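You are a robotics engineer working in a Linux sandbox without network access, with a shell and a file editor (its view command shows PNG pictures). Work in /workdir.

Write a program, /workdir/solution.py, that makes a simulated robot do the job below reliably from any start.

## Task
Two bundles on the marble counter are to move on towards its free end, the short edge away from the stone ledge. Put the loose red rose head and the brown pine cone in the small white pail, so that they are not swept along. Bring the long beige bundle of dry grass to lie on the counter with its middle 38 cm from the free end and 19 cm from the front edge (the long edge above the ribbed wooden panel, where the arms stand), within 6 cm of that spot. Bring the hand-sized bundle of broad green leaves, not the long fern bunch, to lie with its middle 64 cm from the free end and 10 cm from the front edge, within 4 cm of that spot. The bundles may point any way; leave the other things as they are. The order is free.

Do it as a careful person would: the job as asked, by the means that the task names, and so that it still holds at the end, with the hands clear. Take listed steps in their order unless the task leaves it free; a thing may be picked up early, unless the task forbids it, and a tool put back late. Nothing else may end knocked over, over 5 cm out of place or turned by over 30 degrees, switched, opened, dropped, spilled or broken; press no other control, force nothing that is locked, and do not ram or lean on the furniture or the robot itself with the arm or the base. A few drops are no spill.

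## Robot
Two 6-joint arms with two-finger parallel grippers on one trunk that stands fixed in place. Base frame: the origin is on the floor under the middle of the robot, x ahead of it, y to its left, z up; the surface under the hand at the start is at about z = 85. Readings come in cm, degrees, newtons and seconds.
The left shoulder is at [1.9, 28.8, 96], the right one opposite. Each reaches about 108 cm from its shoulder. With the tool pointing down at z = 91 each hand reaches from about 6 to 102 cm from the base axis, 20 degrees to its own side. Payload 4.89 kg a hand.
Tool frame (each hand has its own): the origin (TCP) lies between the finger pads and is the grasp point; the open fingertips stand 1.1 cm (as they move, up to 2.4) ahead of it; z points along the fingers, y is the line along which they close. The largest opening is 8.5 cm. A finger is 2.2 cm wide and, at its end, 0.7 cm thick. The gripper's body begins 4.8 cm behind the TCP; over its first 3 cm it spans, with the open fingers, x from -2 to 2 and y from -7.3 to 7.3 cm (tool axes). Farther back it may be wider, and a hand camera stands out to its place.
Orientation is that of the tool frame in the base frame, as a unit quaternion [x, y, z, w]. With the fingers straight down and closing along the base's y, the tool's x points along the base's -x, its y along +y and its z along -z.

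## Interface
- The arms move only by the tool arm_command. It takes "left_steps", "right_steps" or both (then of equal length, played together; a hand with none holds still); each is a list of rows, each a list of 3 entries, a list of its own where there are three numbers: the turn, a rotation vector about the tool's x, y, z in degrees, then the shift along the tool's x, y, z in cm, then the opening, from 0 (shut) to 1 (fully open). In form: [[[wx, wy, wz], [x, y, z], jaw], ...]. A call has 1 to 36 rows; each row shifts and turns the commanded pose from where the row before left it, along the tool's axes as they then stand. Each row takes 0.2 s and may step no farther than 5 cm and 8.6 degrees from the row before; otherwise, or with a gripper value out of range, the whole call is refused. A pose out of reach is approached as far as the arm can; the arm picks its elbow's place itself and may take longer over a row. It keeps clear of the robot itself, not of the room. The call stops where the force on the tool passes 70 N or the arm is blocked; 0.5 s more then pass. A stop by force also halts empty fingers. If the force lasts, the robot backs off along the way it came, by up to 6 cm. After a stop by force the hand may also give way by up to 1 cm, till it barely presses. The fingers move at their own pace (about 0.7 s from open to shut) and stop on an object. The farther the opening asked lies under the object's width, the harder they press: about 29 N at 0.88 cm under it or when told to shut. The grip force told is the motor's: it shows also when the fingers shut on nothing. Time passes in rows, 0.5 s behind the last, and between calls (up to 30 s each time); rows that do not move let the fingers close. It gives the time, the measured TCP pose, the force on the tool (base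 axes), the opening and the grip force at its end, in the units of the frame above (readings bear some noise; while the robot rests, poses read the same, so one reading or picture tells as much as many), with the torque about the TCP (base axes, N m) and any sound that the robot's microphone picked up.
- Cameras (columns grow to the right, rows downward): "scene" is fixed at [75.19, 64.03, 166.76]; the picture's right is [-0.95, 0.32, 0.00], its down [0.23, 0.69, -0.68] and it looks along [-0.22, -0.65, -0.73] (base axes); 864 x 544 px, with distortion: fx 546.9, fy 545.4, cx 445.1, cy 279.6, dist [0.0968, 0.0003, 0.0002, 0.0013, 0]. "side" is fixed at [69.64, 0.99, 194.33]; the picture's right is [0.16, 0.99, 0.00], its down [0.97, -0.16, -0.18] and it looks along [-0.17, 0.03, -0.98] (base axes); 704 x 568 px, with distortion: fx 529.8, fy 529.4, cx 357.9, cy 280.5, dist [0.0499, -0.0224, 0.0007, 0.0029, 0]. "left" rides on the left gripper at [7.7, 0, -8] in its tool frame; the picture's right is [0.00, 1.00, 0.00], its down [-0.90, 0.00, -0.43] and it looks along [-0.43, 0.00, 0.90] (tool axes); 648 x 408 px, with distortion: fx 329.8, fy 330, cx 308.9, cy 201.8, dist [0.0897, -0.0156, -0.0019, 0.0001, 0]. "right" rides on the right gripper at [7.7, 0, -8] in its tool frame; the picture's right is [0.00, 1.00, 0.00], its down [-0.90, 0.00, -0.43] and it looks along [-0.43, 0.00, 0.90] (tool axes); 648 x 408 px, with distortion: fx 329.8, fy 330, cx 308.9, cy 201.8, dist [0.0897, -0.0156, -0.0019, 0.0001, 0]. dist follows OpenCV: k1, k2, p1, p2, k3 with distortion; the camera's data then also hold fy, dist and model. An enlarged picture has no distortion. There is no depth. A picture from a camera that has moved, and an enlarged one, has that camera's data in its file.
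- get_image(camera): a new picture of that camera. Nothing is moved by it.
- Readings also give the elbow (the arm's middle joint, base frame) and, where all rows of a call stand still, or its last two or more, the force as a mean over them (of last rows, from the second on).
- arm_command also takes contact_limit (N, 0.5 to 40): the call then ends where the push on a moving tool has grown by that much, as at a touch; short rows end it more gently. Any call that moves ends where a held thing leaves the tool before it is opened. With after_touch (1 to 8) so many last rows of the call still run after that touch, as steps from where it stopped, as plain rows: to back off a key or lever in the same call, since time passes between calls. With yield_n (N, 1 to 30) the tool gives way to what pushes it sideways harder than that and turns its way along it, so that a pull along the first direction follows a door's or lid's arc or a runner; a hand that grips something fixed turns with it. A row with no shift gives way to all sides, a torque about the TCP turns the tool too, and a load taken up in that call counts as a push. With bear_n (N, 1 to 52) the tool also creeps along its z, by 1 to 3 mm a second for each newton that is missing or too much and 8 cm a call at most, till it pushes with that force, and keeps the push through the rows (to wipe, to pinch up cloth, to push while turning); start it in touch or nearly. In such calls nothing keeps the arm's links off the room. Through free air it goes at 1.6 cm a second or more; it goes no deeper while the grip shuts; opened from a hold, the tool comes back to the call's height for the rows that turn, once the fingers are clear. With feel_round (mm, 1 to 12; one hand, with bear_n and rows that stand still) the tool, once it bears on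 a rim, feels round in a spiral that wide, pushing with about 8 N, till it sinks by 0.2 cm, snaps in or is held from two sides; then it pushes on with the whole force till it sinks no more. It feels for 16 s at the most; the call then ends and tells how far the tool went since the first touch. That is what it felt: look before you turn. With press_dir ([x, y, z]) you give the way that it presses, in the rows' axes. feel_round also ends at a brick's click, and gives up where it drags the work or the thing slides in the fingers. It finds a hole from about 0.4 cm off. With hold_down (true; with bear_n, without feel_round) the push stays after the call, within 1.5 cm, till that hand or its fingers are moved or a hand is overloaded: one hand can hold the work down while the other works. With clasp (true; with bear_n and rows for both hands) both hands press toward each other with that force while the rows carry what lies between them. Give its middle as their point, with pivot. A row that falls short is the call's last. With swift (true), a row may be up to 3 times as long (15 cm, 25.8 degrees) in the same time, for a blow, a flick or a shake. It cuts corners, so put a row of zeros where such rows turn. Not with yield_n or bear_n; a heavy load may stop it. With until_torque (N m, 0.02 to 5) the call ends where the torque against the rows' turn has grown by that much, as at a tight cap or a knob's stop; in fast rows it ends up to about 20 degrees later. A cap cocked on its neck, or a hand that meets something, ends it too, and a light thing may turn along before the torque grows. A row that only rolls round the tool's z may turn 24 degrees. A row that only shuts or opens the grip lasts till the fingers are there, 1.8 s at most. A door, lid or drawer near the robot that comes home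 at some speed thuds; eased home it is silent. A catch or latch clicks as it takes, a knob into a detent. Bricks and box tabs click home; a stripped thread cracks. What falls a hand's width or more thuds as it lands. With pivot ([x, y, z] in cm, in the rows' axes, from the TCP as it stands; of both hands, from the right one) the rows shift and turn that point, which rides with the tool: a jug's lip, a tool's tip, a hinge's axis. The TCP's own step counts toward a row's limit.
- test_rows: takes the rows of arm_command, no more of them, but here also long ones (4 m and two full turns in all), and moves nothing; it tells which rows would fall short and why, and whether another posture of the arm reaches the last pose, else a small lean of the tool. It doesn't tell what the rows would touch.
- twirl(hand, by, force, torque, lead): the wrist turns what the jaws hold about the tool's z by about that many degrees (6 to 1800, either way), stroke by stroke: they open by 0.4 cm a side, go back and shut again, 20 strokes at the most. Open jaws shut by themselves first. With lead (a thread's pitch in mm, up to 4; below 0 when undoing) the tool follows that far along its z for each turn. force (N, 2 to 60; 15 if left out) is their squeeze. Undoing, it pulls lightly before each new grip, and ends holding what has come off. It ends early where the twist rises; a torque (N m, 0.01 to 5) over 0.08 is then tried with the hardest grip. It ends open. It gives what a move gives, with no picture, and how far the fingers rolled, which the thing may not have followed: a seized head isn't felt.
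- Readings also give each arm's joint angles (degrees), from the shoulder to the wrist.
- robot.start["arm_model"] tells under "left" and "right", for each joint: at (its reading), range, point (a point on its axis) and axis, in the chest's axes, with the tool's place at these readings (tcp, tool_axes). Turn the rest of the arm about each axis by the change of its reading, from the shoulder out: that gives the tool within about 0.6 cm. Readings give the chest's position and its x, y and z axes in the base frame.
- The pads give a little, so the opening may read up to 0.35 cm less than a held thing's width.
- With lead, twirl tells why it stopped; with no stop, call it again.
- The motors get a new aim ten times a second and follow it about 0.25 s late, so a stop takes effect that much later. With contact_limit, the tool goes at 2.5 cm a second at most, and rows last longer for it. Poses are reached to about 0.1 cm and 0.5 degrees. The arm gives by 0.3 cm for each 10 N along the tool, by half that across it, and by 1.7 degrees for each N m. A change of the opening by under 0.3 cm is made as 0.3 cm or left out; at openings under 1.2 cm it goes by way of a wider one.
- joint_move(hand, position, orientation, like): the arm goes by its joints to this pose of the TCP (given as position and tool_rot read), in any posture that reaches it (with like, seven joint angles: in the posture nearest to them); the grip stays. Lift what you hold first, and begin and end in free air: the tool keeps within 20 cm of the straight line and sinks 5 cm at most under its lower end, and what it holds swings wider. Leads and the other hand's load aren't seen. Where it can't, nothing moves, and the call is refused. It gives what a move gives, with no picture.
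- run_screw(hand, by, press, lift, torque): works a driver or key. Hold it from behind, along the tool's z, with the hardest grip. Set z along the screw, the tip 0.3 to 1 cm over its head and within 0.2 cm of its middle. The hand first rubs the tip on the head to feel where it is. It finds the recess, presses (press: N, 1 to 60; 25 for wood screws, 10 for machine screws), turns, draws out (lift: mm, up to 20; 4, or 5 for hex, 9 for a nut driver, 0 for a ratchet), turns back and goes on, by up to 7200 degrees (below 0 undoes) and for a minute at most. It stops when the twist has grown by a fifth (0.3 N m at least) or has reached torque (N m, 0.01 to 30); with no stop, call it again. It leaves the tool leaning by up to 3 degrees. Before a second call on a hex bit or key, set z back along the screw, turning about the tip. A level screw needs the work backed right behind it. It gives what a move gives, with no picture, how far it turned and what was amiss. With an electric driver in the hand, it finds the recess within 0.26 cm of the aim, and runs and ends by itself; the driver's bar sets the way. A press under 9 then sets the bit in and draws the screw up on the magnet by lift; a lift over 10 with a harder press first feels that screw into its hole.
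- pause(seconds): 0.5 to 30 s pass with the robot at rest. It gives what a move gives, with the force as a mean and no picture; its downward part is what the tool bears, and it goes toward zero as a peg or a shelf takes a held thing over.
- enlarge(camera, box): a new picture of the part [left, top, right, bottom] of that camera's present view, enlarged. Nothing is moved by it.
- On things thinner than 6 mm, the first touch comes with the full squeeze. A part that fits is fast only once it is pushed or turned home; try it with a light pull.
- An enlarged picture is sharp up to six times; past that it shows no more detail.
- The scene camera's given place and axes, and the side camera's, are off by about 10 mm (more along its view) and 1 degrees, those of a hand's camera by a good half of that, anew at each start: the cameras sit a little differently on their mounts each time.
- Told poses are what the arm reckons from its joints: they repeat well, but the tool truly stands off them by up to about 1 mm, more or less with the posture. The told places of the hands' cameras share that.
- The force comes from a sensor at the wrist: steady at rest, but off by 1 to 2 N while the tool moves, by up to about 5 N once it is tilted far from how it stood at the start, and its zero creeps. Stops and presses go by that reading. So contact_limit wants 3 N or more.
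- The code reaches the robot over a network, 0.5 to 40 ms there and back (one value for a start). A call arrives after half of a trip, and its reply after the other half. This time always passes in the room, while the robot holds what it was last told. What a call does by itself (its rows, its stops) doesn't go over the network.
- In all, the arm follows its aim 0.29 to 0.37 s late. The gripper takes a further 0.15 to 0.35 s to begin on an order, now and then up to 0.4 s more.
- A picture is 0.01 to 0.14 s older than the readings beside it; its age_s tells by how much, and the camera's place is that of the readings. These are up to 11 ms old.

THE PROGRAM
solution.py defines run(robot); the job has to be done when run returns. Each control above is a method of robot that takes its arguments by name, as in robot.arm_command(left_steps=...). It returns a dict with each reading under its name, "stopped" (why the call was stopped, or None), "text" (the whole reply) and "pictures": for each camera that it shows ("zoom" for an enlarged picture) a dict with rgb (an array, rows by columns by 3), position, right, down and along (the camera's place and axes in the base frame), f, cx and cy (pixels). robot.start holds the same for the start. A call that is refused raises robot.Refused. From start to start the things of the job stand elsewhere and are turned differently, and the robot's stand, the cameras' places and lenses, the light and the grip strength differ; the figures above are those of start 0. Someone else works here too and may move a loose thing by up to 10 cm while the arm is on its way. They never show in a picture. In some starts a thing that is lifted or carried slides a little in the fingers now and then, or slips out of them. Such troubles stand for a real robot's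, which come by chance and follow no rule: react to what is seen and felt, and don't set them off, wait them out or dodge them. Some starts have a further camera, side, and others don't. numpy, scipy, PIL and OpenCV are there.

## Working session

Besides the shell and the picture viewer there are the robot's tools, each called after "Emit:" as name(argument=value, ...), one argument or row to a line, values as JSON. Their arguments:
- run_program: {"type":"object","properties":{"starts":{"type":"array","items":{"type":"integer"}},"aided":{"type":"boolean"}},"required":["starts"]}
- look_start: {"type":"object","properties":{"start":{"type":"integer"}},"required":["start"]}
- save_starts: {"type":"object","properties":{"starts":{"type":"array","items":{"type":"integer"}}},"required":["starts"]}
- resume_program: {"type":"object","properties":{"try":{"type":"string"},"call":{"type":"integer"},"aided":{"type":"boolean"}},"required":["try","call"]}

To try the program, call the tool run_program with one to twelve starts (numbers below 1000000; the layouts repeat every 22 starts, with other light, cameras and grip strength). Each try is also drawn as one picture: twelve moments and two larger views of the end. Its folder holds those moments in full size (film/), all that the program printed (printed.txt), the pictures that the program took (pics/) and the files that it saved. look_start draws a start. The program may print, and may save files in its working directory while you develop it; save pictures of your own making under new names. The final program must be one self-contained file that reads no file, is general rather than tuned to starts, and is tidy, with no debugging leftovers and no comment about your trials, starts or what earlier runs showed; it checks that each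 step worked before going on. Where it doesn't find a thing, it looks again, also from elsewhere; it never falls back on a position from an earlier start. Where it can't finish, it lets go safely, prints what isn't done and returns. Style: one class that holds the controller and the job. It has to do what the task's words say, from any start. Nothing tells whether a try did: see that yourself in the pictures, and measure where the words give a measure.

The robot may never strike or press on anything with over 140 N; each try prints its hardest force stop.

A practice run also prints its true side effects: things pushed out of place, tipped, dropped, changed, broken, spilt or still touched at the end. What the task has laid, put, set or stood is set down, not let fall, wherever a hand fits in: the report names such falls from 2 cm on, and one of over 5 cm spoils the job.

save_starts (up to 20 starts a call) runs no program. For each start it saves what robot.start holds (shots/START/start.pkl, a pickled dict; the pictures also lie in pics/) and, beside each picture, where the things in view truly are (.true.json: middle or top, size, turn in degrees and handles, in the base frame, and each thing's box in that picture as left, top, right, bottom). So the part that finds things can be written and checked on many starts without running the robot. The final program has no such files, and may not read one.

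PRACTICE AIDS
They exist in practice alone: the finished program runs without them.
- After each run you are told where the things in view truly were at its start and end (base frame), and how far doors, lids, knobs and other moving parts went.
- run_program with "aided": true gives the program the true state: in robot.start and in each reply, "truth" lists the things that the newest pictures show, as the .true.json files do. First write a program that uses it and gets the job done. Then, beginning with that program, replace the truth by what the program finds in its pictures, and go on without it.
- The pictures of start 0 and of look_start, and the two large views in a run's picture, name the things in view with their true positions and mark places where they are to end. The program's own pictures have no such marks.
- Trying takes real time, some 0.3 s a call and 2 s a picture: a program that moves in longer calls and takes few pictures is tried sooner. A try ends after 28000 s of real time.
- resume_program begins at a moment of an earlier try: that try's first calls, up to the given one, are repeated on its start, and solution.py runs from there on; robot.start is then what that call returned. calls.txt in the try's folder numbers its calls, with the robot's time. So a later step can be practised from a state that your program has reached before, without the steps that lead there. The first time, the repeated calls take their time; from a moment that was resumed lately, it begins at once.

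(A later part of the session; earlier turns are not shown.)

```bash
cd /workdir && wc -l dev/main.py && sed -n 1,330p dev/main.py
```

```text
922 dev/main.py
"""Puts the rose head and the pine cone in the pail, then moves the two bundles on.

Lengths are in cm and angles in degrees, in the base frame. A pose is
[x, y, z, yaw, lean_x, lean_y]: the place of the TCP, the turn of the downward tool
about the vertical, and how far its tip then leans towards x and towards y.
"""
import itertools
from types import SimpleNamespace

import cv2
import numpy as np
from scipy import ndimage
from scipy.optimize import least_squares
from scipy.spatial import cKDTree
from scipy.spatial.transform import Rotation

HANDS = ("left", "right")
TOP = 85.0          # height of the counter
OPEN = 8.5          # largest opening of a gripper
HOVER = 7.0         # length of the last, gentle approach
SLACK = 0.8         # how far the fingers open to let go in a tight place
CELL = 0.25         # grain of the charts of the counter
TRIM = 0.5          # width of the light strip that forms the front edge
TURNS = range(-150, 151, 10)    # yaws of the tool against the way that its arm points
LOAD = [[[-2.8, -2.0, -3.0], [2.8, 2.0, 2.7]]]     # box round a held thing, in the tool frame
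TRIES = 6

PAIL_HEIGHT, PAIL_MOUTH, PAIL_RIM, PAIL_FOOT = 15.0, 6.2, 7.1, 5.6
# Height of the middle, full height, least and greatest area seen from above, and how many
# cells deep the gaps in its colour may be.
THINGS = {
    "cone": SimpleNamespace(middle=2.2, height=5.6, area=(6, 45), gaps=2),
    "rose": SimpleNamespace(middle=1.7, height=3.5, area=(3, 25), gaps=3),
    "grass": SimpleNamespace(middle=2.3, height=5.0, area=(150, 600), gaps=1),
    "leaves": SimpleNamespace(middle=1.7, height=3.5, area=(40, 130), gaps=1),
}
# Distance from the free end, distance from the front edge, and tolerance.
GOALS = {"grass": (38, 19, 6), "leaves": (64, 10, 4)}

PARK = {"left": [40, 45, 120, 0, 0, 0], "right": [40, -35, 120, 0, 0, 0]}
SURVEY = [
    {"left": [38, 25, 128, 0, 0, 0], "right": [38, -20, 128, 0, 0, 0]},
    {"left": [52, 34, 126, 0, -6, 0], "right": [52, -12, 126, 0, -6, 0]},
    {"left": [55, 38, 120, 70, 0, 0], "right": [62, -20, 122, 50, 8, 0]},
    {"left": [68, 18, 122, 0, 8, 0], "right": [68, -22, 122, 0, 8, 0]},
    {"left": [64, 22, 122, -60, 8, 0], "right": [54, -24, 120, -40, 0, 0]},
]


def rotation(vector):
    return cv2.Rodrigues(np.radians(np.array(vector, float)))[0]


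def unit(angle):
    return np.array([np.cos(np.radians(angle)), np.sin(np.radians(angle))])


def bearing(vector):
    return np.degrees(np.arctan2(vector[1], vector[0]))


def wrap(angle):
    return (angle + 180) % 360 - 180


def attitude(pose):
    """The tool's axes at a pose, as columns."""
    return rotation([pose[5], -pose[4], 0]) @ rotation([0, 0, pose[3]]) @ np.diag([-1, 1, -1])


def backed(pose, distance=HOVER):
    """The pose that lies farther back along the tool."""
    return pose - np.r_[distance * attitude(pose)[:, 2], 0, 0, 0]


def waypoints(path, step):
    """The path, cut into pieces that the arm can take in one row each."""
    poses = [np.array(path[0], float)]
    for start, end in zip(path, path[1:]):
        change = np.subtract(end, start)
        count = max(np.linalg.norm(change[:3]) / step, np.linalg.norm(change[3:]) / 7.5)
        poses += list(np.linspace(start, end, int(count) + 2)[1:])
    return poses


def hand_boxes(opening):
    """The gripper as boxes in the tool frame: fingers and palm first, then the body."""
    half = opening / 2
    tip = 2.4 - 1.3 * (opening / OPEN) ** 2.6
    finger = [[-1.1, half, tip - 3.8, 1.1, half + 1.1, tip],
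              [-1.4, half, -5.0, 1.4, half + 3.0, tip - 3.8],
              [-2.0, 0.0, -9.7, 2.0, max(6.7, half + 3.0), -4.8]]
    mirrored = [[x0, -y1, z0, x1, -y0, z1] for x0, y0, z0, x1, y1, z1 in finger]
    body = [[-3.7, -3.7, -19.5, 3.7, 3.7, -9.0], [-5.3, -1.6, -11.8, 9.3, 1.6, -7.5],
            [-5.0, -5.0, -30.0, 5.0, 5.0, -19.5]]
    return np.array(finger + mirrored + body).reshape(-1, 2, 3)


def corners(boxes):
    return np.array([list(itertools.product(*box.T)) for box in boxes])


def grid(xs, ys, z):
    x, y = np.meshgrid(xs, ys, indexing="ij")
    return np.stack([x, y, np.full(x.shape, float(z))], -1)


def ring(centre, radius, z, count=48):
    flat = centre[:2] + radius * unit(np.arange(count) * 360 / count).T
    return np.c_[flat, np.full(count, z)]


def colours(tone):
    """Sorts pixels by log red/green, log blue/green and log brightness against the marble."""
    red, blue, light = np.moveaxis(tone, -1, 0)
    scales = (red > 0.11) & (red < 0.65) & (blue < 0.08) & (light < -0.3)
    by_scales = ndimage.maximum_filter(ndimage.minimum_filter(scales, 5), 29)
    return {
        "marble": (abs(red) < 0.1) & (abs(blue) < 0.1),
        "cone": scales | (by_scales & (red > 0.04) & (red < 0.3) & (light < -0.35)),
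        "rose": red > 0.7,
        "grass": (red > -0.03) & (red < 0.2) & (blue < -0.11) & (light > -0.3),
        "leaves": (red < -0.2) & (blue < 0) & (blue > 1.4 * red),
        "calyx": (red < -0.05) & (blue < -0.1),
        "lining": (red > 0.45) & (blue > 0.28 * red - 0.1),
        "cone in pail": (red > 0.11) & (red < 0.65) & (blue < -0.1),
        "rose in pail": (red > 1.3) & (blue < 0.28 * red - 0.13),
        "bystander": (red < -0.1) | ((blue > 0.12) & (red < 0.1)),
    }


class Florist:
    """The controller and the job. A step that fails raises RuntimeError and is tried anew."""

    def __init__(self, robot):
        self.robot = robot
        self.state = robot.start
        self.arms = {hand: self.read_arm(hand) for hand in HANDS}
        self.jaw = {hand: OPEN for hand in HANDS}
        self.mount = {hand: np.zeros(6) for hand in HANDS}
        self.edges = None
        self.pail = None
        self.things = {}
        self.overview = []
        self.bystanders = np.zeros((0, 3))
        self.taken_from = {}
        self.failed_grips = []
        self.false_leads = []

    # ---- Arms ----

    def read_arm(self, hand):
        """The arm's base and link lengths, from the robot's own model."""
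        model = self.state["arm_model"][hand]
        chest, origin = np.array(self.state["chest axes"]), np.array(self.state["chest position"])
        points, axes = origin + np.array(model["point"]) @ chest, np.array(model["axis"]) @ chest
        base = np.r_[points[0][:2], points[1][2]]
        wrist = points[6] + axes[6] * ((points[5] - points[6]) @ axes[6])
        upper, fore, link = (np.linalg.norm(np.cross(span, axes[1])) for span in
                             (points[3] - points[1], points[4] - points[3], wrist - points[4]))
        return SimpleNamespace(base=base, side=(wrist - base) @ axes[1], upper=upper, fore=fore, link=link,
                               tool=np.linalg.norm(origin + np.array(model["tcp"]) @ chest - wrist))

    def heading(self, hand, point):
        """The way that the arm points when its wrist is over a point."""
        arm = self.arms[hand]
        span = point[:2] - arm.base[:2]
        return bearing(span) - np.degrees(np.arcsin(np.clip(arm.side / np.linalg.norm(span), -1, 1)))

    def joints(self, hand, pose):
        """The wrist's two joints and the end of the forearm."""
        arm, axis = self.arms[hand], attitude(pose)[:, 2]
        wrist = pose[:3] - arm.tool * axis
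        across = np.r_[unit(self.heading(hand, wrist) + 90), 0]
        ahead = np.cross(axis, across)
        joint = wrist - arm.link * ahead / np.linalg.norm(ahead)
        return np.array([wrist, joint, joint - arm.side * across])

    def stretch(self, hand, pose):
        arm = self.arms[hand]
        return np.linalg.norm(self.joints(hand, pose)[2] - arm.base) / (arm.upper + arm.fore)

    def links(self, hand, pose):
        """Points along the wrist and the forearm."""
        arm, joints = self.arms[hand], self.joints(hand, pose)
        elbow = (arm.base + joints[2]) / 2
        elbow[2] += 0.6 * arm.fore * np.sqrt(max(0, 1 - self.stretch(hand, pose) ** 2))
        return np.vstack([np.linspace(a, b, 5) for a, b in zip(joints, [*joints[1:], elbow])])

    def within_reach(self, hand, pose, offset=(0, 0, 0), headroom=0):
        """Leans the tool outwards until the point `offset` of its frame reaches the pose's place."""
        outward = unit(self.heading(hand, pose))
        for lean in range(0, 56, 2):
            leant = pose + np.r_[0, 0, 0, 0, lean * outward]
            leant[:3] -= attitude(leant) @ offset
            if self.stretch(hand, leant + [0, 0, headroom, 0, 0, 0]) < 0.98:
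                return leant
        return None

    def postures(self, hand, point, lean=(0, 0)):
        """Poses of all yaws at a point, with room to rise from there."""
        pose = self.within_reach(hand, np.r_[point, self.heading(hand, point), lean], headroom=HOVER)
        return [] if pose is None else [pose + [0, 0, 0, turn, 0, 0] for turn in TURNS]

    def effort(self, hand, pose):
        """A mild price on leaning the tool, on twisting the wrist and on turning it from where it is."""
        return (0.02 * np.hypot(*pose[4:]) + 0.002 * abs(pose[3] - self.heading(hand, pose))
                + 0.003 * abs(pose[3] - self.pose(hand)[3]))

    def handiest(self, *points):
        return min(HANDS, key=lambda hand: sum(
            np.linalg.norm(point[:2] - self.arms[hand].base[:2]) ** 4 for point in points))

    def pose(self, hand):
        position = np.array(self.state[hand + "_position"])
        axes = Rotation.from_quat(self.state[hand + "_tool_rot"]).as_matrix()
        lean = unit(bearing(axes[:, 2])) * np.degrees(np.arccos(np.clip(-axes[2, 2], -1, 1)))
        yaw = bearing(-rotation([lean[1], -lean[0], 0]).T @ axes[:, 0])
        heading = self.heading(hand, position)
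        return np.r_[position, heading + wrap(yaw - heading), lean]

    # ---- Motion ----

    def command(self, rows, **limits):
        """Plays the rows of one or both hands; returns why they stopped, or None."""
        for first in range(0, max(map(len, rows.values())), 36):
            steps = {hand + "_steps": part[first:first + 36] for hand, part in rows.items()}
            self.state = self.robot.arm_command(**steps, **limits)
            if self.state["stopped"]:
                break
        return self.state["stopped"]

    def rows(self, hand, poses):
        return [[Rotation.from_matrix(attitude(a).T @ attitude(b)).as_rotvec(degrees=True).tolist(),
                 (attitude(a).T @ (b - a)[:3]).tolist(), self.jaw[hand] / OPEN]
                for a, b in zip(poses, poses[1:])]

    def move(self, hand, path, step=4.5, within=1.0, **limits):
        """Follows a path and insists on reaching its end with what the hand holds."""
        width = self.state[hand + "_grip_width"]
        stopped = self.command({hand: self.rows(hand, waypoints([self.pose(hand), *path], step))}, **limits)
        closed_in = hand in self.taken_from and width - self.state[hand + "_grip_width"] > 0.5
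        if closed_in or "left the tool" in (stopped or ""):
            if self.grip_force(hand) < 3:
                self.taken_from.pop(hand, None)
            raise RuntimeError("it slipped in the fingers")
        if np.linalg.norm(self.pose(hand)[:3] - path[-1][:3]) > within:
            raise RuntimeError(f"the {hand} hand stopped short: {stopped}")

    def move_both(self, goals):
        count = max(len(waypoints([self.pose(hand), goals[hand]], 4.5)) for hand in HANDS)
        stopped = self.command({hand: self.rows(hand, np.linspace(self.pose(hand), goals[hand], count))
                                for hand in HANDS})
        if stopped:
            raise RuntimeError(f"the hands stopped short: {stopped}")

    def set_jaw(self, hand, opening):
        self.jaw[hand] = float(min(opening, OPEN))
        return self.command({hand: [[[0, 0, 0], [0, 0, 0], self.jaw[hand] / OPEN]]})

    def grip_force(self, hand):
        """The force with which the fingers rest, as a mean of a few readings."""
        forces = []
        for _ in range(3):
            self.set_jaw(hand, self.jaw[hand])
            forces.append(self.state[hand + "_grip_force"])
        return np.mean(forces)

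    def squeeze(self, hand, widest, pinch):
        """Closes step by step until the fingers meet something, and then by `pinch` more."""
        for width in np.arange(widest, 2.0, -0.4):
            self.set_jaw(hand, width)
            if self.state[hand + "_grip_force"] > 3:
                self.set_jaw(hand, self.state[hand + "_grip_width"] - pinch)
                if self.grip_force(hand) > 5:
                    return
        raise RuntimeError("the fingers closed on nothing")

    def squeeze_gently(self, hand):
        """Closes by millimetres, each from a wider opening, until the fingers just touch."""
        for width in np.arange(4.3, 2.6, -0.1):
            lost_touch = self.set_jaw(hand, width + 0.45)
            lost_touch = self.set_jaw(hand, width) or lost_touch
            deflected = abs(self.state[hand + "_grip_width"] - width) > 0.095
            if self.grip_force(hand) > 0.55 or deflected or lost_touch:
                return
        raise RuntimeError("the fingers closed on nothing")

    def let_go(self, hand, slack):
        """Opens a little and draws back along the tool."""
        self.taken_from.pop(hand, None)
        self.set_jaw(hand, self.state[hand + "_grip_width"] + slack)
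        self.move(hand, [backed(self.pose(hand))], step=2)

    # ---- Keeping clear ----

    def obstacles(self, spare=None):
        """Points of what must not be touched, and of the loose things but the one to spare."""
        firm, loose = [self.bystanders], [np.zeros((0, 3))]
        if self.pail is not None:
            firm += [ring(self.pail, np.interp(z, [0, 8], [PAIL_FOOT, PAIL_RIM]), TOP + z)
                     for z in np.linspace(0, PAIL_HEIGHT, 11)]
            firm.append(ring(self.pail, PAIL_MOUTH, TOP + PAIL_HEIGHT))
        for name, thing in self.things.items():
            if name != spare:
                flat = thing.outline[::9]
                loose += [np.c_[flat, np.full(len(flat), TOP + z)]
                          for z in np.linspace(1.5, THINGS[name].height, 3)]
        points = np.vstack(firm + loose)
        give = np.repeat([0, 0.35], [sum(map(len, firm)), sum(map(len, loose))])
        return SimpleNamespace(points=points, give=give, tree=cKDTree(points))

    def clearance(self, hand, pose, opening, obstacles):
        """The least gap between the obstacles and the hand, what it holds, the wrist and the forearm."""
        boxes = np.vstack([hand_boxes(opening), LOAD]) if hand in self.taken_from else hand_boxes(opening)
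        near = obstacles.tree.query_ball_point(backed(pose, 12)[:3], 22)
        local = (obstacles.points[near] - pose[:3]) @ attitude(pose)
        outside = np.maximum(abs(local[:, None] - boxes.mean(1)) - np.ptp(boxes, axis=1) / 2, 0)
        gaps = np.linalg.norm(outside, axis=-1).min(1) + obstacles.give[near]
        return gaps.min(initial=obstacles.tree.query(self.links(hand, pose))[0].min() - 6)

    def choose(self, options, obstacles, room=2.0, least=0.4):
        """The cheapest of (cost, hand, path, opening) options, with a price on tight ones."""
        best, lowest = None, np.inf
        for cost, hand, path, opening in sorted(options, key=lambda option: option[0]):
            if cost >= lowest:
                break
            total = cost
            for pose in waypoints(path[::-1], 3):
                gap = self.clearance(hand, pose, opening, obstacles)
```

```bash
cd /workdir && sed -n 330,640p dev/main.py
```

```text
                gap = self.clearance(hand, pose, opening, obstacles)
                total = max(total, cost + 6 * max(0, 1 - gap / room) ** 2 if gap > least else np.inf)
                if total >= lowest:
                    break
            else:
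                best, lowest = SimpleNamespace(hand=hand, path=path, pose=path[-1], opening=opening), total
        if best is None:
            raise RuntimeError("there is no room for a hand")
        return best

    def travel(self, hand, goal, step=4.5, room=3.5):
        """Goes to a pose by the lowest route that keeps clear of everything."""
        start, goal, obstacles = self.pose(hand), np.array(goal, float), self.obstacles()
        best, lowest, opening = [goal], np.inf, self.state[hand + "_grip_width"]
        for height in TOP + np.arange(0, 31, 5):
            raised = [self.within_reach(hand, np.r_[pose[:2], height, pose[3:]])
                      for pose in (start, goal) if pose[2] < height]
            if any(pose is None for pose in raised):
                continue
            gaps = np.array([self.clearance(hand, pose, opening, obstacles)
                             for pose in waypoints([start, *raised, goal], 3)])
            cost = np.sum(np.maximum(0, room - gaps) ** 2) + 0.02 * (height - TOP)
            if cost < lowest:
                best, lowest = [*raised, goal], cost
            if gaps.min() > room:
                break
        self.move(hand, best, step)

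    def park(self, hand):
        if np.linalg.norm(self.pose(hand) - PARK[hand]) > 2:
            self.travel(hand, PARK[hand])
        if self.jaw[hand] < OPEN:
            self.set_jaw(hand, OPEN)

    def take_turn(self, hand):
        """Gets the other hand out of this one's way."""
        self.park(HANDS[1 - HANDS.index(hand)])
        return hand

    # ---- Cameras ----

    def camera(self, view, mount=None):
        """The camera's place and axes (as rows), corrected for how it sits on its mount."""
        mount = self.mount[view.hand] if mount is None else mount
        return view.origin + mount[:3] @ view.axes, rotation(mount[3:]) @ view.axes

    def project(self, view, points):
        origin, axes = self.camera(view)
        local = (points - origin) @ axes.T
        x, y = (local[..., i] / np.maximum(local[..., 2], 0.1) for i in (0, 1))
        square = np.minimum(x * x + y * y, 1.6)
        k1, k2, p1, p2 = view.dist[:4]
        gain = 1 + k1 * square + k2 * square ** 2 + 2 * np.clip(p1 * y + p2 * x, -0.01, 0.01)
        pixels = np.stack([x * gain + p2 * square, y * gain + p1 * square], -1) * view.focal + view.middle
        return pixels.clip(-2e4, 2e4).astype(np.float32)

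    def sample(self, view, image, points):
        """The image's values at a grid of points; zero outside the picture."""
        return cv2.remap(image.astype(np.float32), self.project(view, points), None, cv2.INTER_LINEAR)

    def silhouette(self, view, *hulls):
        """The pixels that convex bodies cover."""
        mask = np.zeros(view.tone.shape[:2], np.uint8)
        for points in hulls:
            cv2.fillConvexPoly(mask, cv2.convexHull(self.project(view, points).astype(np.int32)), 1)
        return mask > 0

    def mask_fingers(self, view):
        view.free = ~ndimage.maximum_filter(self.silhouette(view, *view.fingers), 13)

    def look(self, hand):
        """A picture from a hand's camera, with its pixels sorted by colour."""
        picture = self.robot.get_image(camera=hand)["pictures"][hand]
        pose = self.pose(hand)
        logs = np.log(cv2.GaussianBlur(picture["rgb"].astype(np.float32), (0, 0), 0.8) + 8)
        view = SimpleNamespace(
            hand=hand, origin=np.array(picture["position"]), dist=picture["dist"],
            axes=np.array([picture[key] for key in ("right", "down", "along")]),
            focal=np.array([picture["f"], picture["fy"]]), middle=np.array([picture["cx"], picture["cy"]]),
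            fingers=pose[:3] + corners(hand_boxes(self.state[hand + "_grip_width"])[:6]) @ attitude(pose).T,
            tone=np.stack([logs[..., 0] - logs[..., 1], logs[..., 2] - logs[..., 1], logs.max(-1)], -1))
        self.mask_fingers(view)
        plain = view.free & (abs(view.tone[..., 0] - 0.1) < 0.25) & (abs(view.tone[..., 1] + 0.2) < 0.3)
        counter = grid(np.arange(42, 100, 0.5), np.arange(-40, 52, 0.5), TOP)
        marble = self.sample(view, view.tone, counter)[self.sample(view, plain, counter) > 0.99]
        view.tone -= np.median(marble if len(marble) > 100 else view.tone[plain], axis=0)
        view.colours = colours(view.tone)
        return view

    def look_at(self, hand, point, offset):
        """Looks at a point from as nearly above as the arm allows, past whatever stands near."""
        obstacles, options = self.obstacles(), []
        for turn in TURNS:
            pose = self.within_reach(hand, np.r_[point, self.heading(hand, point) + turn, 0, 0], offset)
            if pose is None:
                continue
            sight = pose[:3] + attitude(pose) @ [7.7, 0, -8] - point
            sight /= np.linalg.norm(sight)
            blocked = max(0, 3 - obstacles.tree.query(point + np.arange(8, 20)[:, None] * sight)[0].min())
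            options.append((20 * (1 - sight[2]) + blocked + self.effort(hand, pose), hand, [pose], OPEN))
        self.travel(hand, self.choose(options, obstacles, room=4).pose)
        return self.look(hand)

    def calibrate(self, views):
        """Finds how the cameras sit on their mounts by matching the marble's veins between views."""
        cells = grid(np.arange(35, 95, 0.16), np.arange(-45, 60, 0.16), TOP)
        patch, slack, charts, matches = 22, 16, [], []
        for view in views:
            light = self.sample(view, view.tone[..., 2], cells)
            plain = self.sample(view, view.free & view.colours["marble"], cells) > 0.5
            charts.append((cv2.GaussianBlur(light, (0, 0), 1) - cv2.GaussianBlur(light, (0, 0), 5),
                           ndimage.minimum_filter(plain & (abs(light) < 0.5), 2 * patch + 5)))
        wide = patch + slack
        for pair in itertools.combinations(range(len(views)), 2):
            (first, first_plain), (second, second_plain) = (charts[i] for i in pair)
            for x, y in itertools.product(*(range(wide, size - wide, 24) for size in first.shape)):
                if first_plain[x, y] and second_plain[x, y]:
                    score = cv2.matchTemplate(second[x - wide:x + wide + 1, y - wide:y + wide + 1],
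                                              first[x - patch:x + patch + 1, y - patch:y + patch + 1],
                                              cv2.TM_CCOEFF_NORMED)
                    dx, dy = np.unravel_index(score.argmax(), score.shape)
                    if score.max() > 0.65:
                        matches.append((pair, (cells[x, y], cells[x + dx - slack, y + dy - slack])))
        if len(matches) < 30:
            raise RuntimeError("too little of the marble is in view")
        pairs, places = map(np.array, zip(*matches))

        def cameras(mounts):
            placed = [self.camera(view, mounts[HANDS.index(view.hand)]) for view in views]
            return (np.array(part)[pairs] for part in zip(*placed))

        origins, axes = cameras([self.mount[hand] for hand in HANDS])
        rays = np.einsum("nkab,nkb->nka", axes, places - origins)

        def mismatch(mounts):
            origin, turned = cameras(mounts.reshape(2, 6))
            ways = np.einsum("nkab,nka->nkb", turned, rays)
            hits = origin + ways * (TOP - origin[..., 2:]) / ways[..., 2:]
            return np.r_[(hits[:, 0] - hits[:, 1])[:, :2].ravel() / 0.12, mounts / 0.6]

        rough = least_squares(mismatch, np.zeros(12), loss="soft_l1").x
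        self.mount = dict(zip(HANDS, least_squares(mismatch, rough, loss="cauchy").x.reshape(2, 6)))
        for view in views:
            self.mask_fingers(view)

    # ---- Finding things ----

    def find_edge(self, views, outward, distances, span):
        """The line where the marble gives way to something lighter, as [inward normal, offset]."""
        outward, along = np.array(outward), np.abs(outward[::-1])
        distances, span = np.arange(*distances, 0.15), np.arange(*span)
        cells = grid(distances, span, TOP)
        cells[..., :2] = cells[..., :2] @ [outward, along]
        light = np.ma.array([self.sample(view, view.tone[..., 2], cells) for view in views],
                            mask=[self.sample(view, view.free, cells) < 0.99 for view in views])
        rise = np.ma.median(light[:, 4:] - light[:, :-4], axis=0).filled(0)
        rows, columns = np.indices(rise.shape)
        lines = []
        for slope in np.arange(-0.2, 0.2, 0.004):
            sheared = ndimage.map_coordinates(rise, [rows + slope * span / 0.15, columns], order=1)
            score = np.percentile(sheared, 35, axis=1)
            lines.append((score.max(), slope, distances[score.argmax() + 2]))
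        score, slope, distance = max(lines)
        if score < 0.08:
            raise RuntimeError("an edge of the counter is not in view")
        return np.r_[slope * along - outward, -distance] / np.hypot(1, slope)

    def on_counter(self, measures):
        """The places with these (from the free end, from the front edge) measures."""
        return (measures + self.edges[:, 2]) @ np.linalg.inv(self.edges[:, :2]).T

    def chart(self, height, cell=CELL):
        """A grid over the counter at some height above it."""
        cells = grid(np.arange(-3, 122, cell), np.arange(-1, 82, cell), TOP + height)
        cells[..., :2] = self.on_counter(cells[..., :2])
        return cells

    def find_pail(self, views):
        """Finds the circle where the pail's crimson lining meets its white rim."""
        cells = self.chart(PAIL_HEIGHT)
        votes = sum(self.sample(view, view.free * (2.0 * view.colours["lining"] - 1), cells) for view in views)
        seen = sum(self.sample(view, view.free, cells) for view in views)
        radius = np.hypot(*np.mgrid[-30:31, -30:31]) * CELL - PAIL_MOUTH
        inner, outer = (radius > -0.9) & (radius <= 0), (radius > 0) & (radius < 0.9)
        score = cv2.filter2D(votes / np.maximum(seen, 1), -1, inner / inner.sum() - outer / outer.sum())
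        if score.max() < 0.7:
            return False
        self.pail = cells.reshape(-1, 3)[score.argmax()]
        return True

    def unhidden(self, view):
        """The pixels that neither the fingers nor the pail cover."""
        if self.pail is None:
            return view.free
        body = np.vstack([ring(self.pail, PAIL_FOOT, TOP), ring(self.pail, PAIL_RIM, TOP + PAIL_HEIGHT)])
        return view.free & ~self.silhouette(view, body)

    def votes(self, views, colour, cells):
        """For each cell, how many views show the colour there and how many bare marble."""
        shown = [self.unhidden(view) for view in views]
        return (sum(self.sample(view, mask & view.colours[kind], cells) for view, mask in zip(views, shown))
                for kind in (colour, "marble"))

    def patches(self, views, name, height):
        """The patches of a thing's colour and size on a level, those best seen first."""
        cells = self.chart(height)
        coloured, bare = self.votes(views, name, cells)
        mask = ndimage.binary_closing(coloured > np.maximum(0.5, 1.2 * bare), iterations=THINGS[name].gaps)
        labels, _ = ndimage.label(ndimage.binary_opening(ndimage.binary_fill_holes(mask), iterations=2))
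        areas = np.bincount(labels.ravel()) * CELL ** 2
        least, most = THINGS[name].area
        found = [labels == label for label in np.flatnonzero((areas > least) & (areas < most)) if label]
        return [cells[patch][:, :2] for patch in sorted(found, key=lambda patch: -coloured[patch].sum())]

    def describe(self, outline, height):
        """A thing from its outline: its middle, its long axis and its length."""
        mean = outline.mean(0)
        axis = np.linalg.eigh(np.cov(outline.T))[1][:, 1]
        ends = np.percentile((outline - mean) @ axis, [0.2, 99.8])
        return SimpleNamespace(outline=outline, middle=np.r_[mean + ends.mean() * axis, TOP + height],
                               axis=axis, length=np.ptp(ends))

    def find_things(self, views, names):
        for name in names:
            height = THINGS[name].middle
            found = [self.describe(outline, height) for outline in self.patches(views, name, height)]
            found = [thing for thing in found if (thing.length > 60 if name == "grass" else thing.length < 17)
                     and sum(np.linalg.norm(thing.middle - lead) < 2 for lead in self.false_leads) < 2]
            self.things.pop(name, None)
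            if found:
                self.things[name] = found[0]

    def find_bystanders(self, views):
        """Carves the other things on the counter out of their silhouettes."""
        layers = np.array([self.chart(height, 1.0) for height in np.arange(1.5, 24, 1.5)])
        coloured, bare = self.votes(views, "bystander", np.vstack(layers))
        solid = ((coloured > 1.5) & (bare < 0.6)).reshape(layers.shape[:3])
        solid = ndimage.binary_closing(np.pad(solid, 1))[1:-1, 1:-1, 1:-1]
        for below, layer in zip(solid, solid[1:]):
            layer &= ndimage.maximum_filter(below, 3)
        points = layers[solid & ~ndimage.binary_erosion(solid)]
        for thing in self.things.values():
            points = points[cKDTree(thing.outline).query(points[:, :2])[0] > 2]
        self.bystanders = points

    def survey(self, stations, shift=0):
        for hand in HANDS:
            if self.pose(hand)[2] < TOP + 33 or self.jaw[hand] < OPEN:
                self.park(hand)
        views = []
        for station in stations:
            self.move_both({hand: np.add(station[hand], [-shift, shift, 0, 3 * shift, 0, 0]) for hand in HANDS})
            views += [self.look(hand) for hand in HANDS]
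        return views

    def find_counter(self, shift):
        """Calibrates the cameras and finds the counter's edges and all that is on it."""
        views = self.survey(SURVEY, shift)
        self.calibrate(views)
        self.edges = np.array([self.find_edge(views, (0, 1), (35, 85), (44, 88)),
                               self.find_edge(views, (-1, 0), (-55, -15), (-35, 45)) - [0, 0, TRIM]])
        self.take_stock(THINGS, views)

    def take_stock(self, names, views=None):
        """Finds the pail and the named things; for any that is missing, looks from straight above too."""
        views = self.overview = views or self.survey(SURVEY)
        found = self.find_pail(views)
        self.find_things(views, names)
        self.find_bystanders(views)
        for measures in itertools.product((90, 68, 46, 22), (14, 36, 56)):
            if found and all(name in self.things for name in names):
                break
            point = np.r_[self.on_counter(measures), TOP]
            views.append(self.look_at(self.take_turn(self.handiest(point)), point, (0, 0, 30)))
            found = self.find_pail(views)
            self.find_things(views, names)

    def sighting(self, view, name, near):
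        """The thing's outline in one view, on the level of the point that it should be near."""
        outlines = self.patches([view], name, near[2] - TOP)
        outline = min(outlines, key=lambda patch: np.linalg.norm(patch.mean(0) - near[:2]), default=None)
        if outline is None or np.linalg.norm(outline.mean(0) - near[:2]) > 15:
            raise RuntimeError("it is no longer where it was seen")
        return outline

    def inspect(self, hand, name):
        """Measures a small thing from two sides; returns the views."""
        near = self.things[name].middle
        self.false_leads.append(near)
        views = [self.look_at(hand, near, (0, side, 24)) for side in (-4, 4)]
        origins = np.array([self.camera(view)[0] for view in views])
        rays = np.array([np.r_[self.sighting(view, name, near).mean(0), near[2]] for view in views]) - origins
        lengths = np.linalg.lstsq((rays * [[1], [-1]]).T, origins[1] - origins[0], rcond=None)[0]
        ends = origins + lengths[:, None] * rays
        middle = ends.mean(0)
        if np.linalg.norm(ends[0] - ends[1]) > 0.7 or not TOP - 1.5 < middle[2] < TOP + 9:
            raise RuntimeError("the two views of it disagree")
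        self.false_leads.pop()
        middle[2] = max(middle[2], TOP + 1.4)
        outline = np.vstack([self.sighting(view, name, middle) for view in views])
        self.things[name] = self.describe(outline, middle[2] - TOP)
        self.things[name].middle = middle
        self.find_bystanders(self.overview + views)
        return views

    def shows(self, view, name, points):
        """The share of the visible ones among these points that has one of the thing's colours."""
        its = view.colours[name] | (view.colours["calyx"] & (name == "rose"))
        coloured, seen = (self.sample(view, mask, points[None]).sum() for mask in (view.free & its, view.free))
        return coloured / max(seen, 1)
```

```bash
cd /workdir && sed -n 640,1000p dev/main.py
```

```text
    def in_pail(self, name, side=0):
        """Looks into the pail for a thing."""
        if self.pail is None:
            raise RuntimeError("the pail has not been found")
        view = self.look_at(self.take_turn(self.handiest(self.pail)), self.pail, (2, side, 12))
        if not self.find_pail([view]):
            raise RuntimeError("the pail is no longer where it was seen")
        mouth = self.silhouette(view, ring(self.pail, PAIL_MOUTH - 0.4, self.pail[2]))
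        mask = ndimage.binary_opening(view.colours[name + " in pail"] & mouth & view.free, iterations=2)
        area = self.sample(view, mask, self.chart(2.5)).sum() * CELL ** 2
        return area > 0.6 * THINGS[name].area[0]

    # ---- Steps of the job ----

    def clear_of_counter(self, pose, opening):
        """The pose, drawn back so that the fingers pass just over the counter as they close."""
        up = attitude(pose)[2]
        lowest = min((hand_boxes(width) * up).min(1).sum(1).min() for width in np.linspace(3, opening, 4))
        return backed(pose, max(0, (pose[2] + lowest - TOP - 0.25) / up[2]))

    def approach(self, name, plan, within=1.0):
        """Hovers over a planned pose, sees that the thing still lies as it did, and goes down gently."""
        hand, thing = self.take_turn(plan.hand), self.things[name]
        self.set_jaw(hand, plan.opening)
        self.travel(hand, backed(plan.pose))
        outline = np.c_[thing.outline, np.full(len(thing.outline), thing.middle[2])]
        if self.shows(self.look(hand), name, outline) < 0.62:
            raise RuntimeError("it has moved")
        self.move(hand, [plan.pose], step=0.5, within=within, contact_limit=4)

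    def misfit(self, name, views):
        """The price of closing along a direction: along the rose's axis is best, and across the cone's."""
        thing = self.things[name]
        if name == "cone":
            return lambda way: 8 * np.std(thing.outline @ way)
        cells = self.chart(thing.middle[2] - TOP)
        green, _ = self.votes(views, "calyx", cells)
        offsets = cells[..., :2] - thing.middle[:2]
        green *= np.linalg.norm(offsets, axis=-1) < 3.2
        calyx = np.tensordot(green, offsets) / (green.sum() + 5)
        return lambda way: 2 * abs(way[0] * calyx[1] - way[1] * calyx[0])

    def plan_grip(self, name, misfit, usual):
        """The best way for either hand to close round a small thing."""
        middle = self.things[name].middle
        point = np.r_[middle[:2], middle[2] if middle[2] > TOP + 3.6 else TOP + 1.8]
        leans = [(0, 0)] + [size * unit(way) for size in (7, 16, 28, 42) for way in range(0, 360, 45)]
        options = []
        for hand, lean in itertools.product(HANDS, leans):
            for pose, opening in itertools.product(self.postures(hand, point, lean), (OPEN, 7.2, 6.0)):
                grip = self.clear_of_counter(pose, opening)
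                shortfall = np.linalg.norm(grip[:3] - point)
                if shortfall > 1.6 or np.hypot(*grip[4:]) > 60:
                    continue
                repeats = sum(np.linalg.norm(old[:2] - grip[:2]) < 2 and abs(wrap(2 * (old[3] - grip[3]))) < 40
                              for old in self.failed_grips)
                cost = (self.effort(hand, grip) + misfit(attitude(grip)[:2, 1]) + 2 * shortfall
                        + 0.3 * (OPEN - opening) + repeats + 2 * (hand != usual))
                options.append((cost, hand, [backed(grip) + [0, 0, 8, 0, 0, 0], backed(grip), grip], opening))
        try:
            return self.choose(options, self.obstacles(name))
        except RuntimeError:
            # Carved shapes err on the tall side, and the hand goes down by touch.
            self.bystanders = self.bystanders - [0, 0, 3]
            return self.choose(options, self.obstacles(name), least=0.1)

    def take_hold(self, name):
        """Grips a small thing and lifts it a little; returns the hand that holds it."""
        usual = self.take_turn(self.handiest(self.things[name].middle, self.pail))
        plan = self.plan_grip(name, self.misfit(name, self.inspect(usual, name)), usual)
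        hand, middle = plan.hand, self.things[name].middle
        self.failed_grips.append(plan.pose)
        self.approach(name, plan, within=0.4)
        if self.shows(self.look(hand), name, ring(middle, 1.0, middle[2])) < 0.3:
            raise RuntimeError("it is not between the fingers")
        if name == "rose":
            self.squeeze_gently(hand)
        else:
            self.squeeze(hand, 4.6, 2.2)
        self.taken_from[hand] = plan.pose
        del self.things[name]
        self.move(hand, [backed(plan.pose)], step=1.2)
        self.failed_grips.pop()
        return hand

    def plan_release(self, hand):
        """The lowest pose in the pail's mouth at which the fingers can still open a little."""
        opening, options = self.state[hand + "_grip_width"] + SLACK, []
        for depth in np.arange(-1, 5, 0.5):
            for pose in self.postures(hand, self.pail - [0, 0, depth]):
                options.append((self.effort(hand, pose) - 0.3 * depth, hand, [backed(pose), pose], opening))
        return self.choose(options, self.obstacles(), room=1.2).pose

    def carry_low(self, hand, release):
        """Keeps close to the counter as far as the pail's near side, where a thing cannot drop out of reach."""
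        start, options = self.pose(hand), []
        start[2] = max(start[2], TOP + 10)
        for side, radius, detour in itertools.product((0, -25, 25), (12, 14, 17), (0, 4, 8, 12)):
            beside = np.r_[self.pail[:2] + radius * unit(180 + side), TOP + 10, release[3:]]
            midway = (start + beside) / 2
            midway[:2] += detour * unit(bearing(midway[:2] - self.pail[:2]))
            if max(self.stretch(hand, pose) for pose in (start, midway, beside)) < 0.99:
                options.append((0.02 * abs(side) + 0.3 * radius + 0.1 * detour, hand, [start, midway, beside],
                                self.state[hand + "_grip_width"]))
        try:
            plan = self.choose(options, self.obstacles(), room=2.5)
        except RuntimeError:
            return
        self.move(hand, plan.path, step=3.5)

    def put_in_pail(self, hand):
        release = self.plan_release(hand)
        self.carry_low(hand, release)
        for _ in range(4):
            aim = self.pail
            self.travel(hand, backed(release, 10), step=3.5, room=2)
            if not (self.find_pail([self.look(hand)]) or self.find_pail([self.look_at(hand, aim, (0, 0, 22))])):
                break
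            if np.linalg.norm(self.pail - aim) < 0.8:
                release[:3] += self.pail - aim
                self.move(hand, [backed(release), release], step=0.5, contact_limit=4)
                self.let_go(hand, SLACK)
                self.set_jaw(hand, OPEN)
                return
            release = self.plan_release(hand)
        raise RuntimeError("the pail is no longer where it was seen")

    def stow(self, name):
        """Takes a small thing from the counter and puts it in the pail."""
        if name not in self.things or self.pail is None:
            raise RuntimeError("it or the pail has not been found")
        self.put_in_pail(self.take_hold(name))

    def goal(self, name):
        return self.on_counter(GOALS[name][:2])

    def error(self, name):
        """How far a bundle lies from its goal."""
        if name not in self.things:
            return np.inf
        return np.linalg.norm(self.things[name].middle[:2] - self.goal(name))

    def plan_swing(self):
        """The turn with which the grass passes everything and leaves room for the leaves."""
        grass, goal = self.things["grass"], self.goal("grass")
        obstacles, body = self.obstacles("grass"), grass.outline[::20] - grass.middle[:2]

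        def price(swing):
            sweep = np.array([body @ rotation([0, 0, share * swing])[:2, :2].T + (1 - share) * grass.middle[:2]
                              + share * goal for share in np.linspace(0.2, 1, 5)])
            gaps, nearest = obstacles.tree.query(np.insert(sweep, 2, TOP + 2, axis=-1))
            crowding = np.maximum(0, 3 - gaps - 4 * obstacles.give[nearest]).max(1).sum()
            room = np.linalg.norm(sweep[-1] - self.goal("leaves"), axis=1).min()
            return 0.05 * abs(swing) + crowding + max(0, 10 - room)

        return min(range(-40, 41, 2), key=price)

    def slide_grass(self):
        """Takes the grass near its middle and slides it over the counter to its goal."""
        grass, goal, swing = self.things["grass"], self.goal("grass"), self.plan_swing()
        hand = self.handiest(grass.middle, goal)
        places = (grass.outline - grass.middle[:2]) @ grass.axis

        def carried(grip):
            arm = rotation([0, 0, swing])[:2, :2] @ (grip[:2] - grass.middle[:2])
            return np.r_[goal + arm, grip[2] + 0.2, grip[3] + swing, 0, 0]

        options = []
        for place, flip, opening in itertools.product(range(-12, 13, 3), (0, 180), (OPEN, 7.5)):
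            point = grass.outline[abs(places - place) < 2].mean(0)
            heading = self.heading(hand, point)
            turn = wrap(bearing(grass.axis) + flip - heading)
            grip = self.clear_of_counter(np.r_[point, TOP + 2.6, heading + turn, 0, 0], opening)
            if max(abs(turn), abs(carried(grip)[3] - self.heading(hand, carried(grip)))) < 160:
                cost = self.effort(hand, grip) + 0.1 * abs(place) + 0.3 * (OPEN - opening)
                options.append((cost, hand, [backed(grip), grip], opening))
        plan = self.choose(options, self.obstacles("grass"))
        self.approach("grass", plan)
        self.squeeze(hand, 6.6, 0.5)
        self.move(hand, [plan.pose + [0, 0, 0.2, 0, 0, 0], carried(plan.pose)], step=0.5, contact_limit=15)
        self.let_go(hand, 2.5)

    def push_leaves(self):
        """Pushes the leaves towards their goal with two parted fingers."""
        goal = self.goal("leaves")
        hand = self.take_turn(self.handiest(self.things["leaves"].middle, goal))
        self.inspect(hand, "leaves")
        leaves, options = self.things["leaves"], []
        body, errand = leaves.outline - leaves.middle[:2], goal - leaves.middle[:2]
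        for skew, flip, opening, gap in itertools.product((0, -20, 20, -40, 40, -60, 60), (0, 180),
                                                          (5.0, 3.5), (2.0, 0.8)):
            course = bearing(errand) + skew
            rear = (body @ unit(course))[abs(body @ unit(course + 90)) < opening / 2 + 1.1].min()
            point = leaves.middle[:2] + (rear - 1.1 - gap) * unit(course)
            heading = self.heading(hand, point)
            turn = wrap(course + flip - heading)
            start = self.clear_of_counter(np.r_[point, TOP + 2.5, heading + turn, 0, 0], opening)
            if abs(turn) < 155:
                cost = self.effort(hand, start) + 0.05 * abs(skew) - 0.3 * opening - 0.3 * gap
                options.append((cost, hand, [backed(start), start], opening))
        plan = self.choose(options, self.obstacles("leaves"))
        start, opening = plan.pose, plan.opening
        way = unit(start[3]) * np.sign(unit(start[3]) @ errand)
        rear = np.mean([(body @ way)[abs(body @ unit(start[3] + 90) - side * (opening + 1) / 2) < 0.8].min(initial=0)
                        for side in (-1, 1)])
        stroke = (goal - start[:2]) @ way + rear - 1.1
        end = start + np.r_[stroke * way, 0, 0, 0, 0]
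        self.approach("leaves", plan)
        self.move(hand, [end], step=0.5, contact_limit=12)
        self.move(hand, [end - np.r_[1.5 * way, 0, 0, 0, 0], backed(end - np.r_[1.5 * way, 0, 0, 0, 0])], step=1.5)

    # ---- The job ----

    def recover(self):
        """Sets down what a hand still holds, lets go and draws back."""
        for hand in HANDS:
            origin = self.taken_from.pop(hand, None)
            if origin is not None:
                self.travel(hand, backed(origin), step=3)
                self.command({hand: self.rows(hand, waypoints([self.pose(hand), origin], 0.5))}, contact_limit=4)
            if self.pose(hand)[2] < TOP + PAIL_HEIGHT + 3:
                self.let_go(hand, SLACK)
            self.park(hand)

    def attempt(self, step, *arguments):
        """Runs a step; if it fails, says why and makes the hands safe."""
        try:
            return step(*arguments)
        except (RuntimeError, self.robot.Refused) as trouble:
            print(" ".join([step.__name__, *(word for word in arguments if isinstance(word, str))]) + ":", trouble)
        try:
            self.recover()
        except (RuntimeError, self.robot.Refused) as trouble:
            print("recover:", trouble)
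        return None

    def fill_pail(self, name):
        for count in range(TRIES):
            self.attempt(self.stow, name)
            if self.attempt(self.in_pail, name, (0, 3, -3)[count % 3]):
                self.things.pop(name, None)
                return True
            self.attempt(self.take_stock, [name, *(other for other in self.things if other != name)])
        return False

    def move_bundles(self):
        """Moves and measures the bundles until both lie well within their tolerances."""
        steps, tries = {"grass": self.slide_grass, "leaves": self.push_leaves}, dict.fromkeys(GOALS, 0)
        while True:
            self.attempt(self.take_stock, list(GOALS))
            astray = [name for name, (_, _, tolerance) in GOALS.items()
                      if self.error(name) > 0.4 * tolerance and tries[name] < TRIES]
            if not astray:
                return
            name = min(astray, key=tries.get)
            tries[name] += 1
            if name in self.things:
                self.attempt(steps[name])

    def work(self):
        for shift in (0, 5, -5):
            if self.edges is None:
                self.attempt(self.find_counter, shift)
        if self.edges is None:
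            print("Not done: the counter's edges were not found, so nothing was moved.")
            return
        outside = ["cone", "rose"]
        for _ in range(2):
            outside = [name for name in outside if not self.fill_pail(name)]
            self.move_bundles()
            self.false_leads.clear()
            if not outside:
                break
        self.attempt(self.recover)
        undone = [f"the {name} is not in the pail" for name in outside]
        undone += [f"the bundle of {name} is not at its place" for name, (_, _, tolerance) in GOALS.items()
                   if self.error(name) > tolerance]
        print("Not done: " + "; ".join(undone) + "." if undone else "Done.")


def run(robot):
    Florist(robot).work()
```

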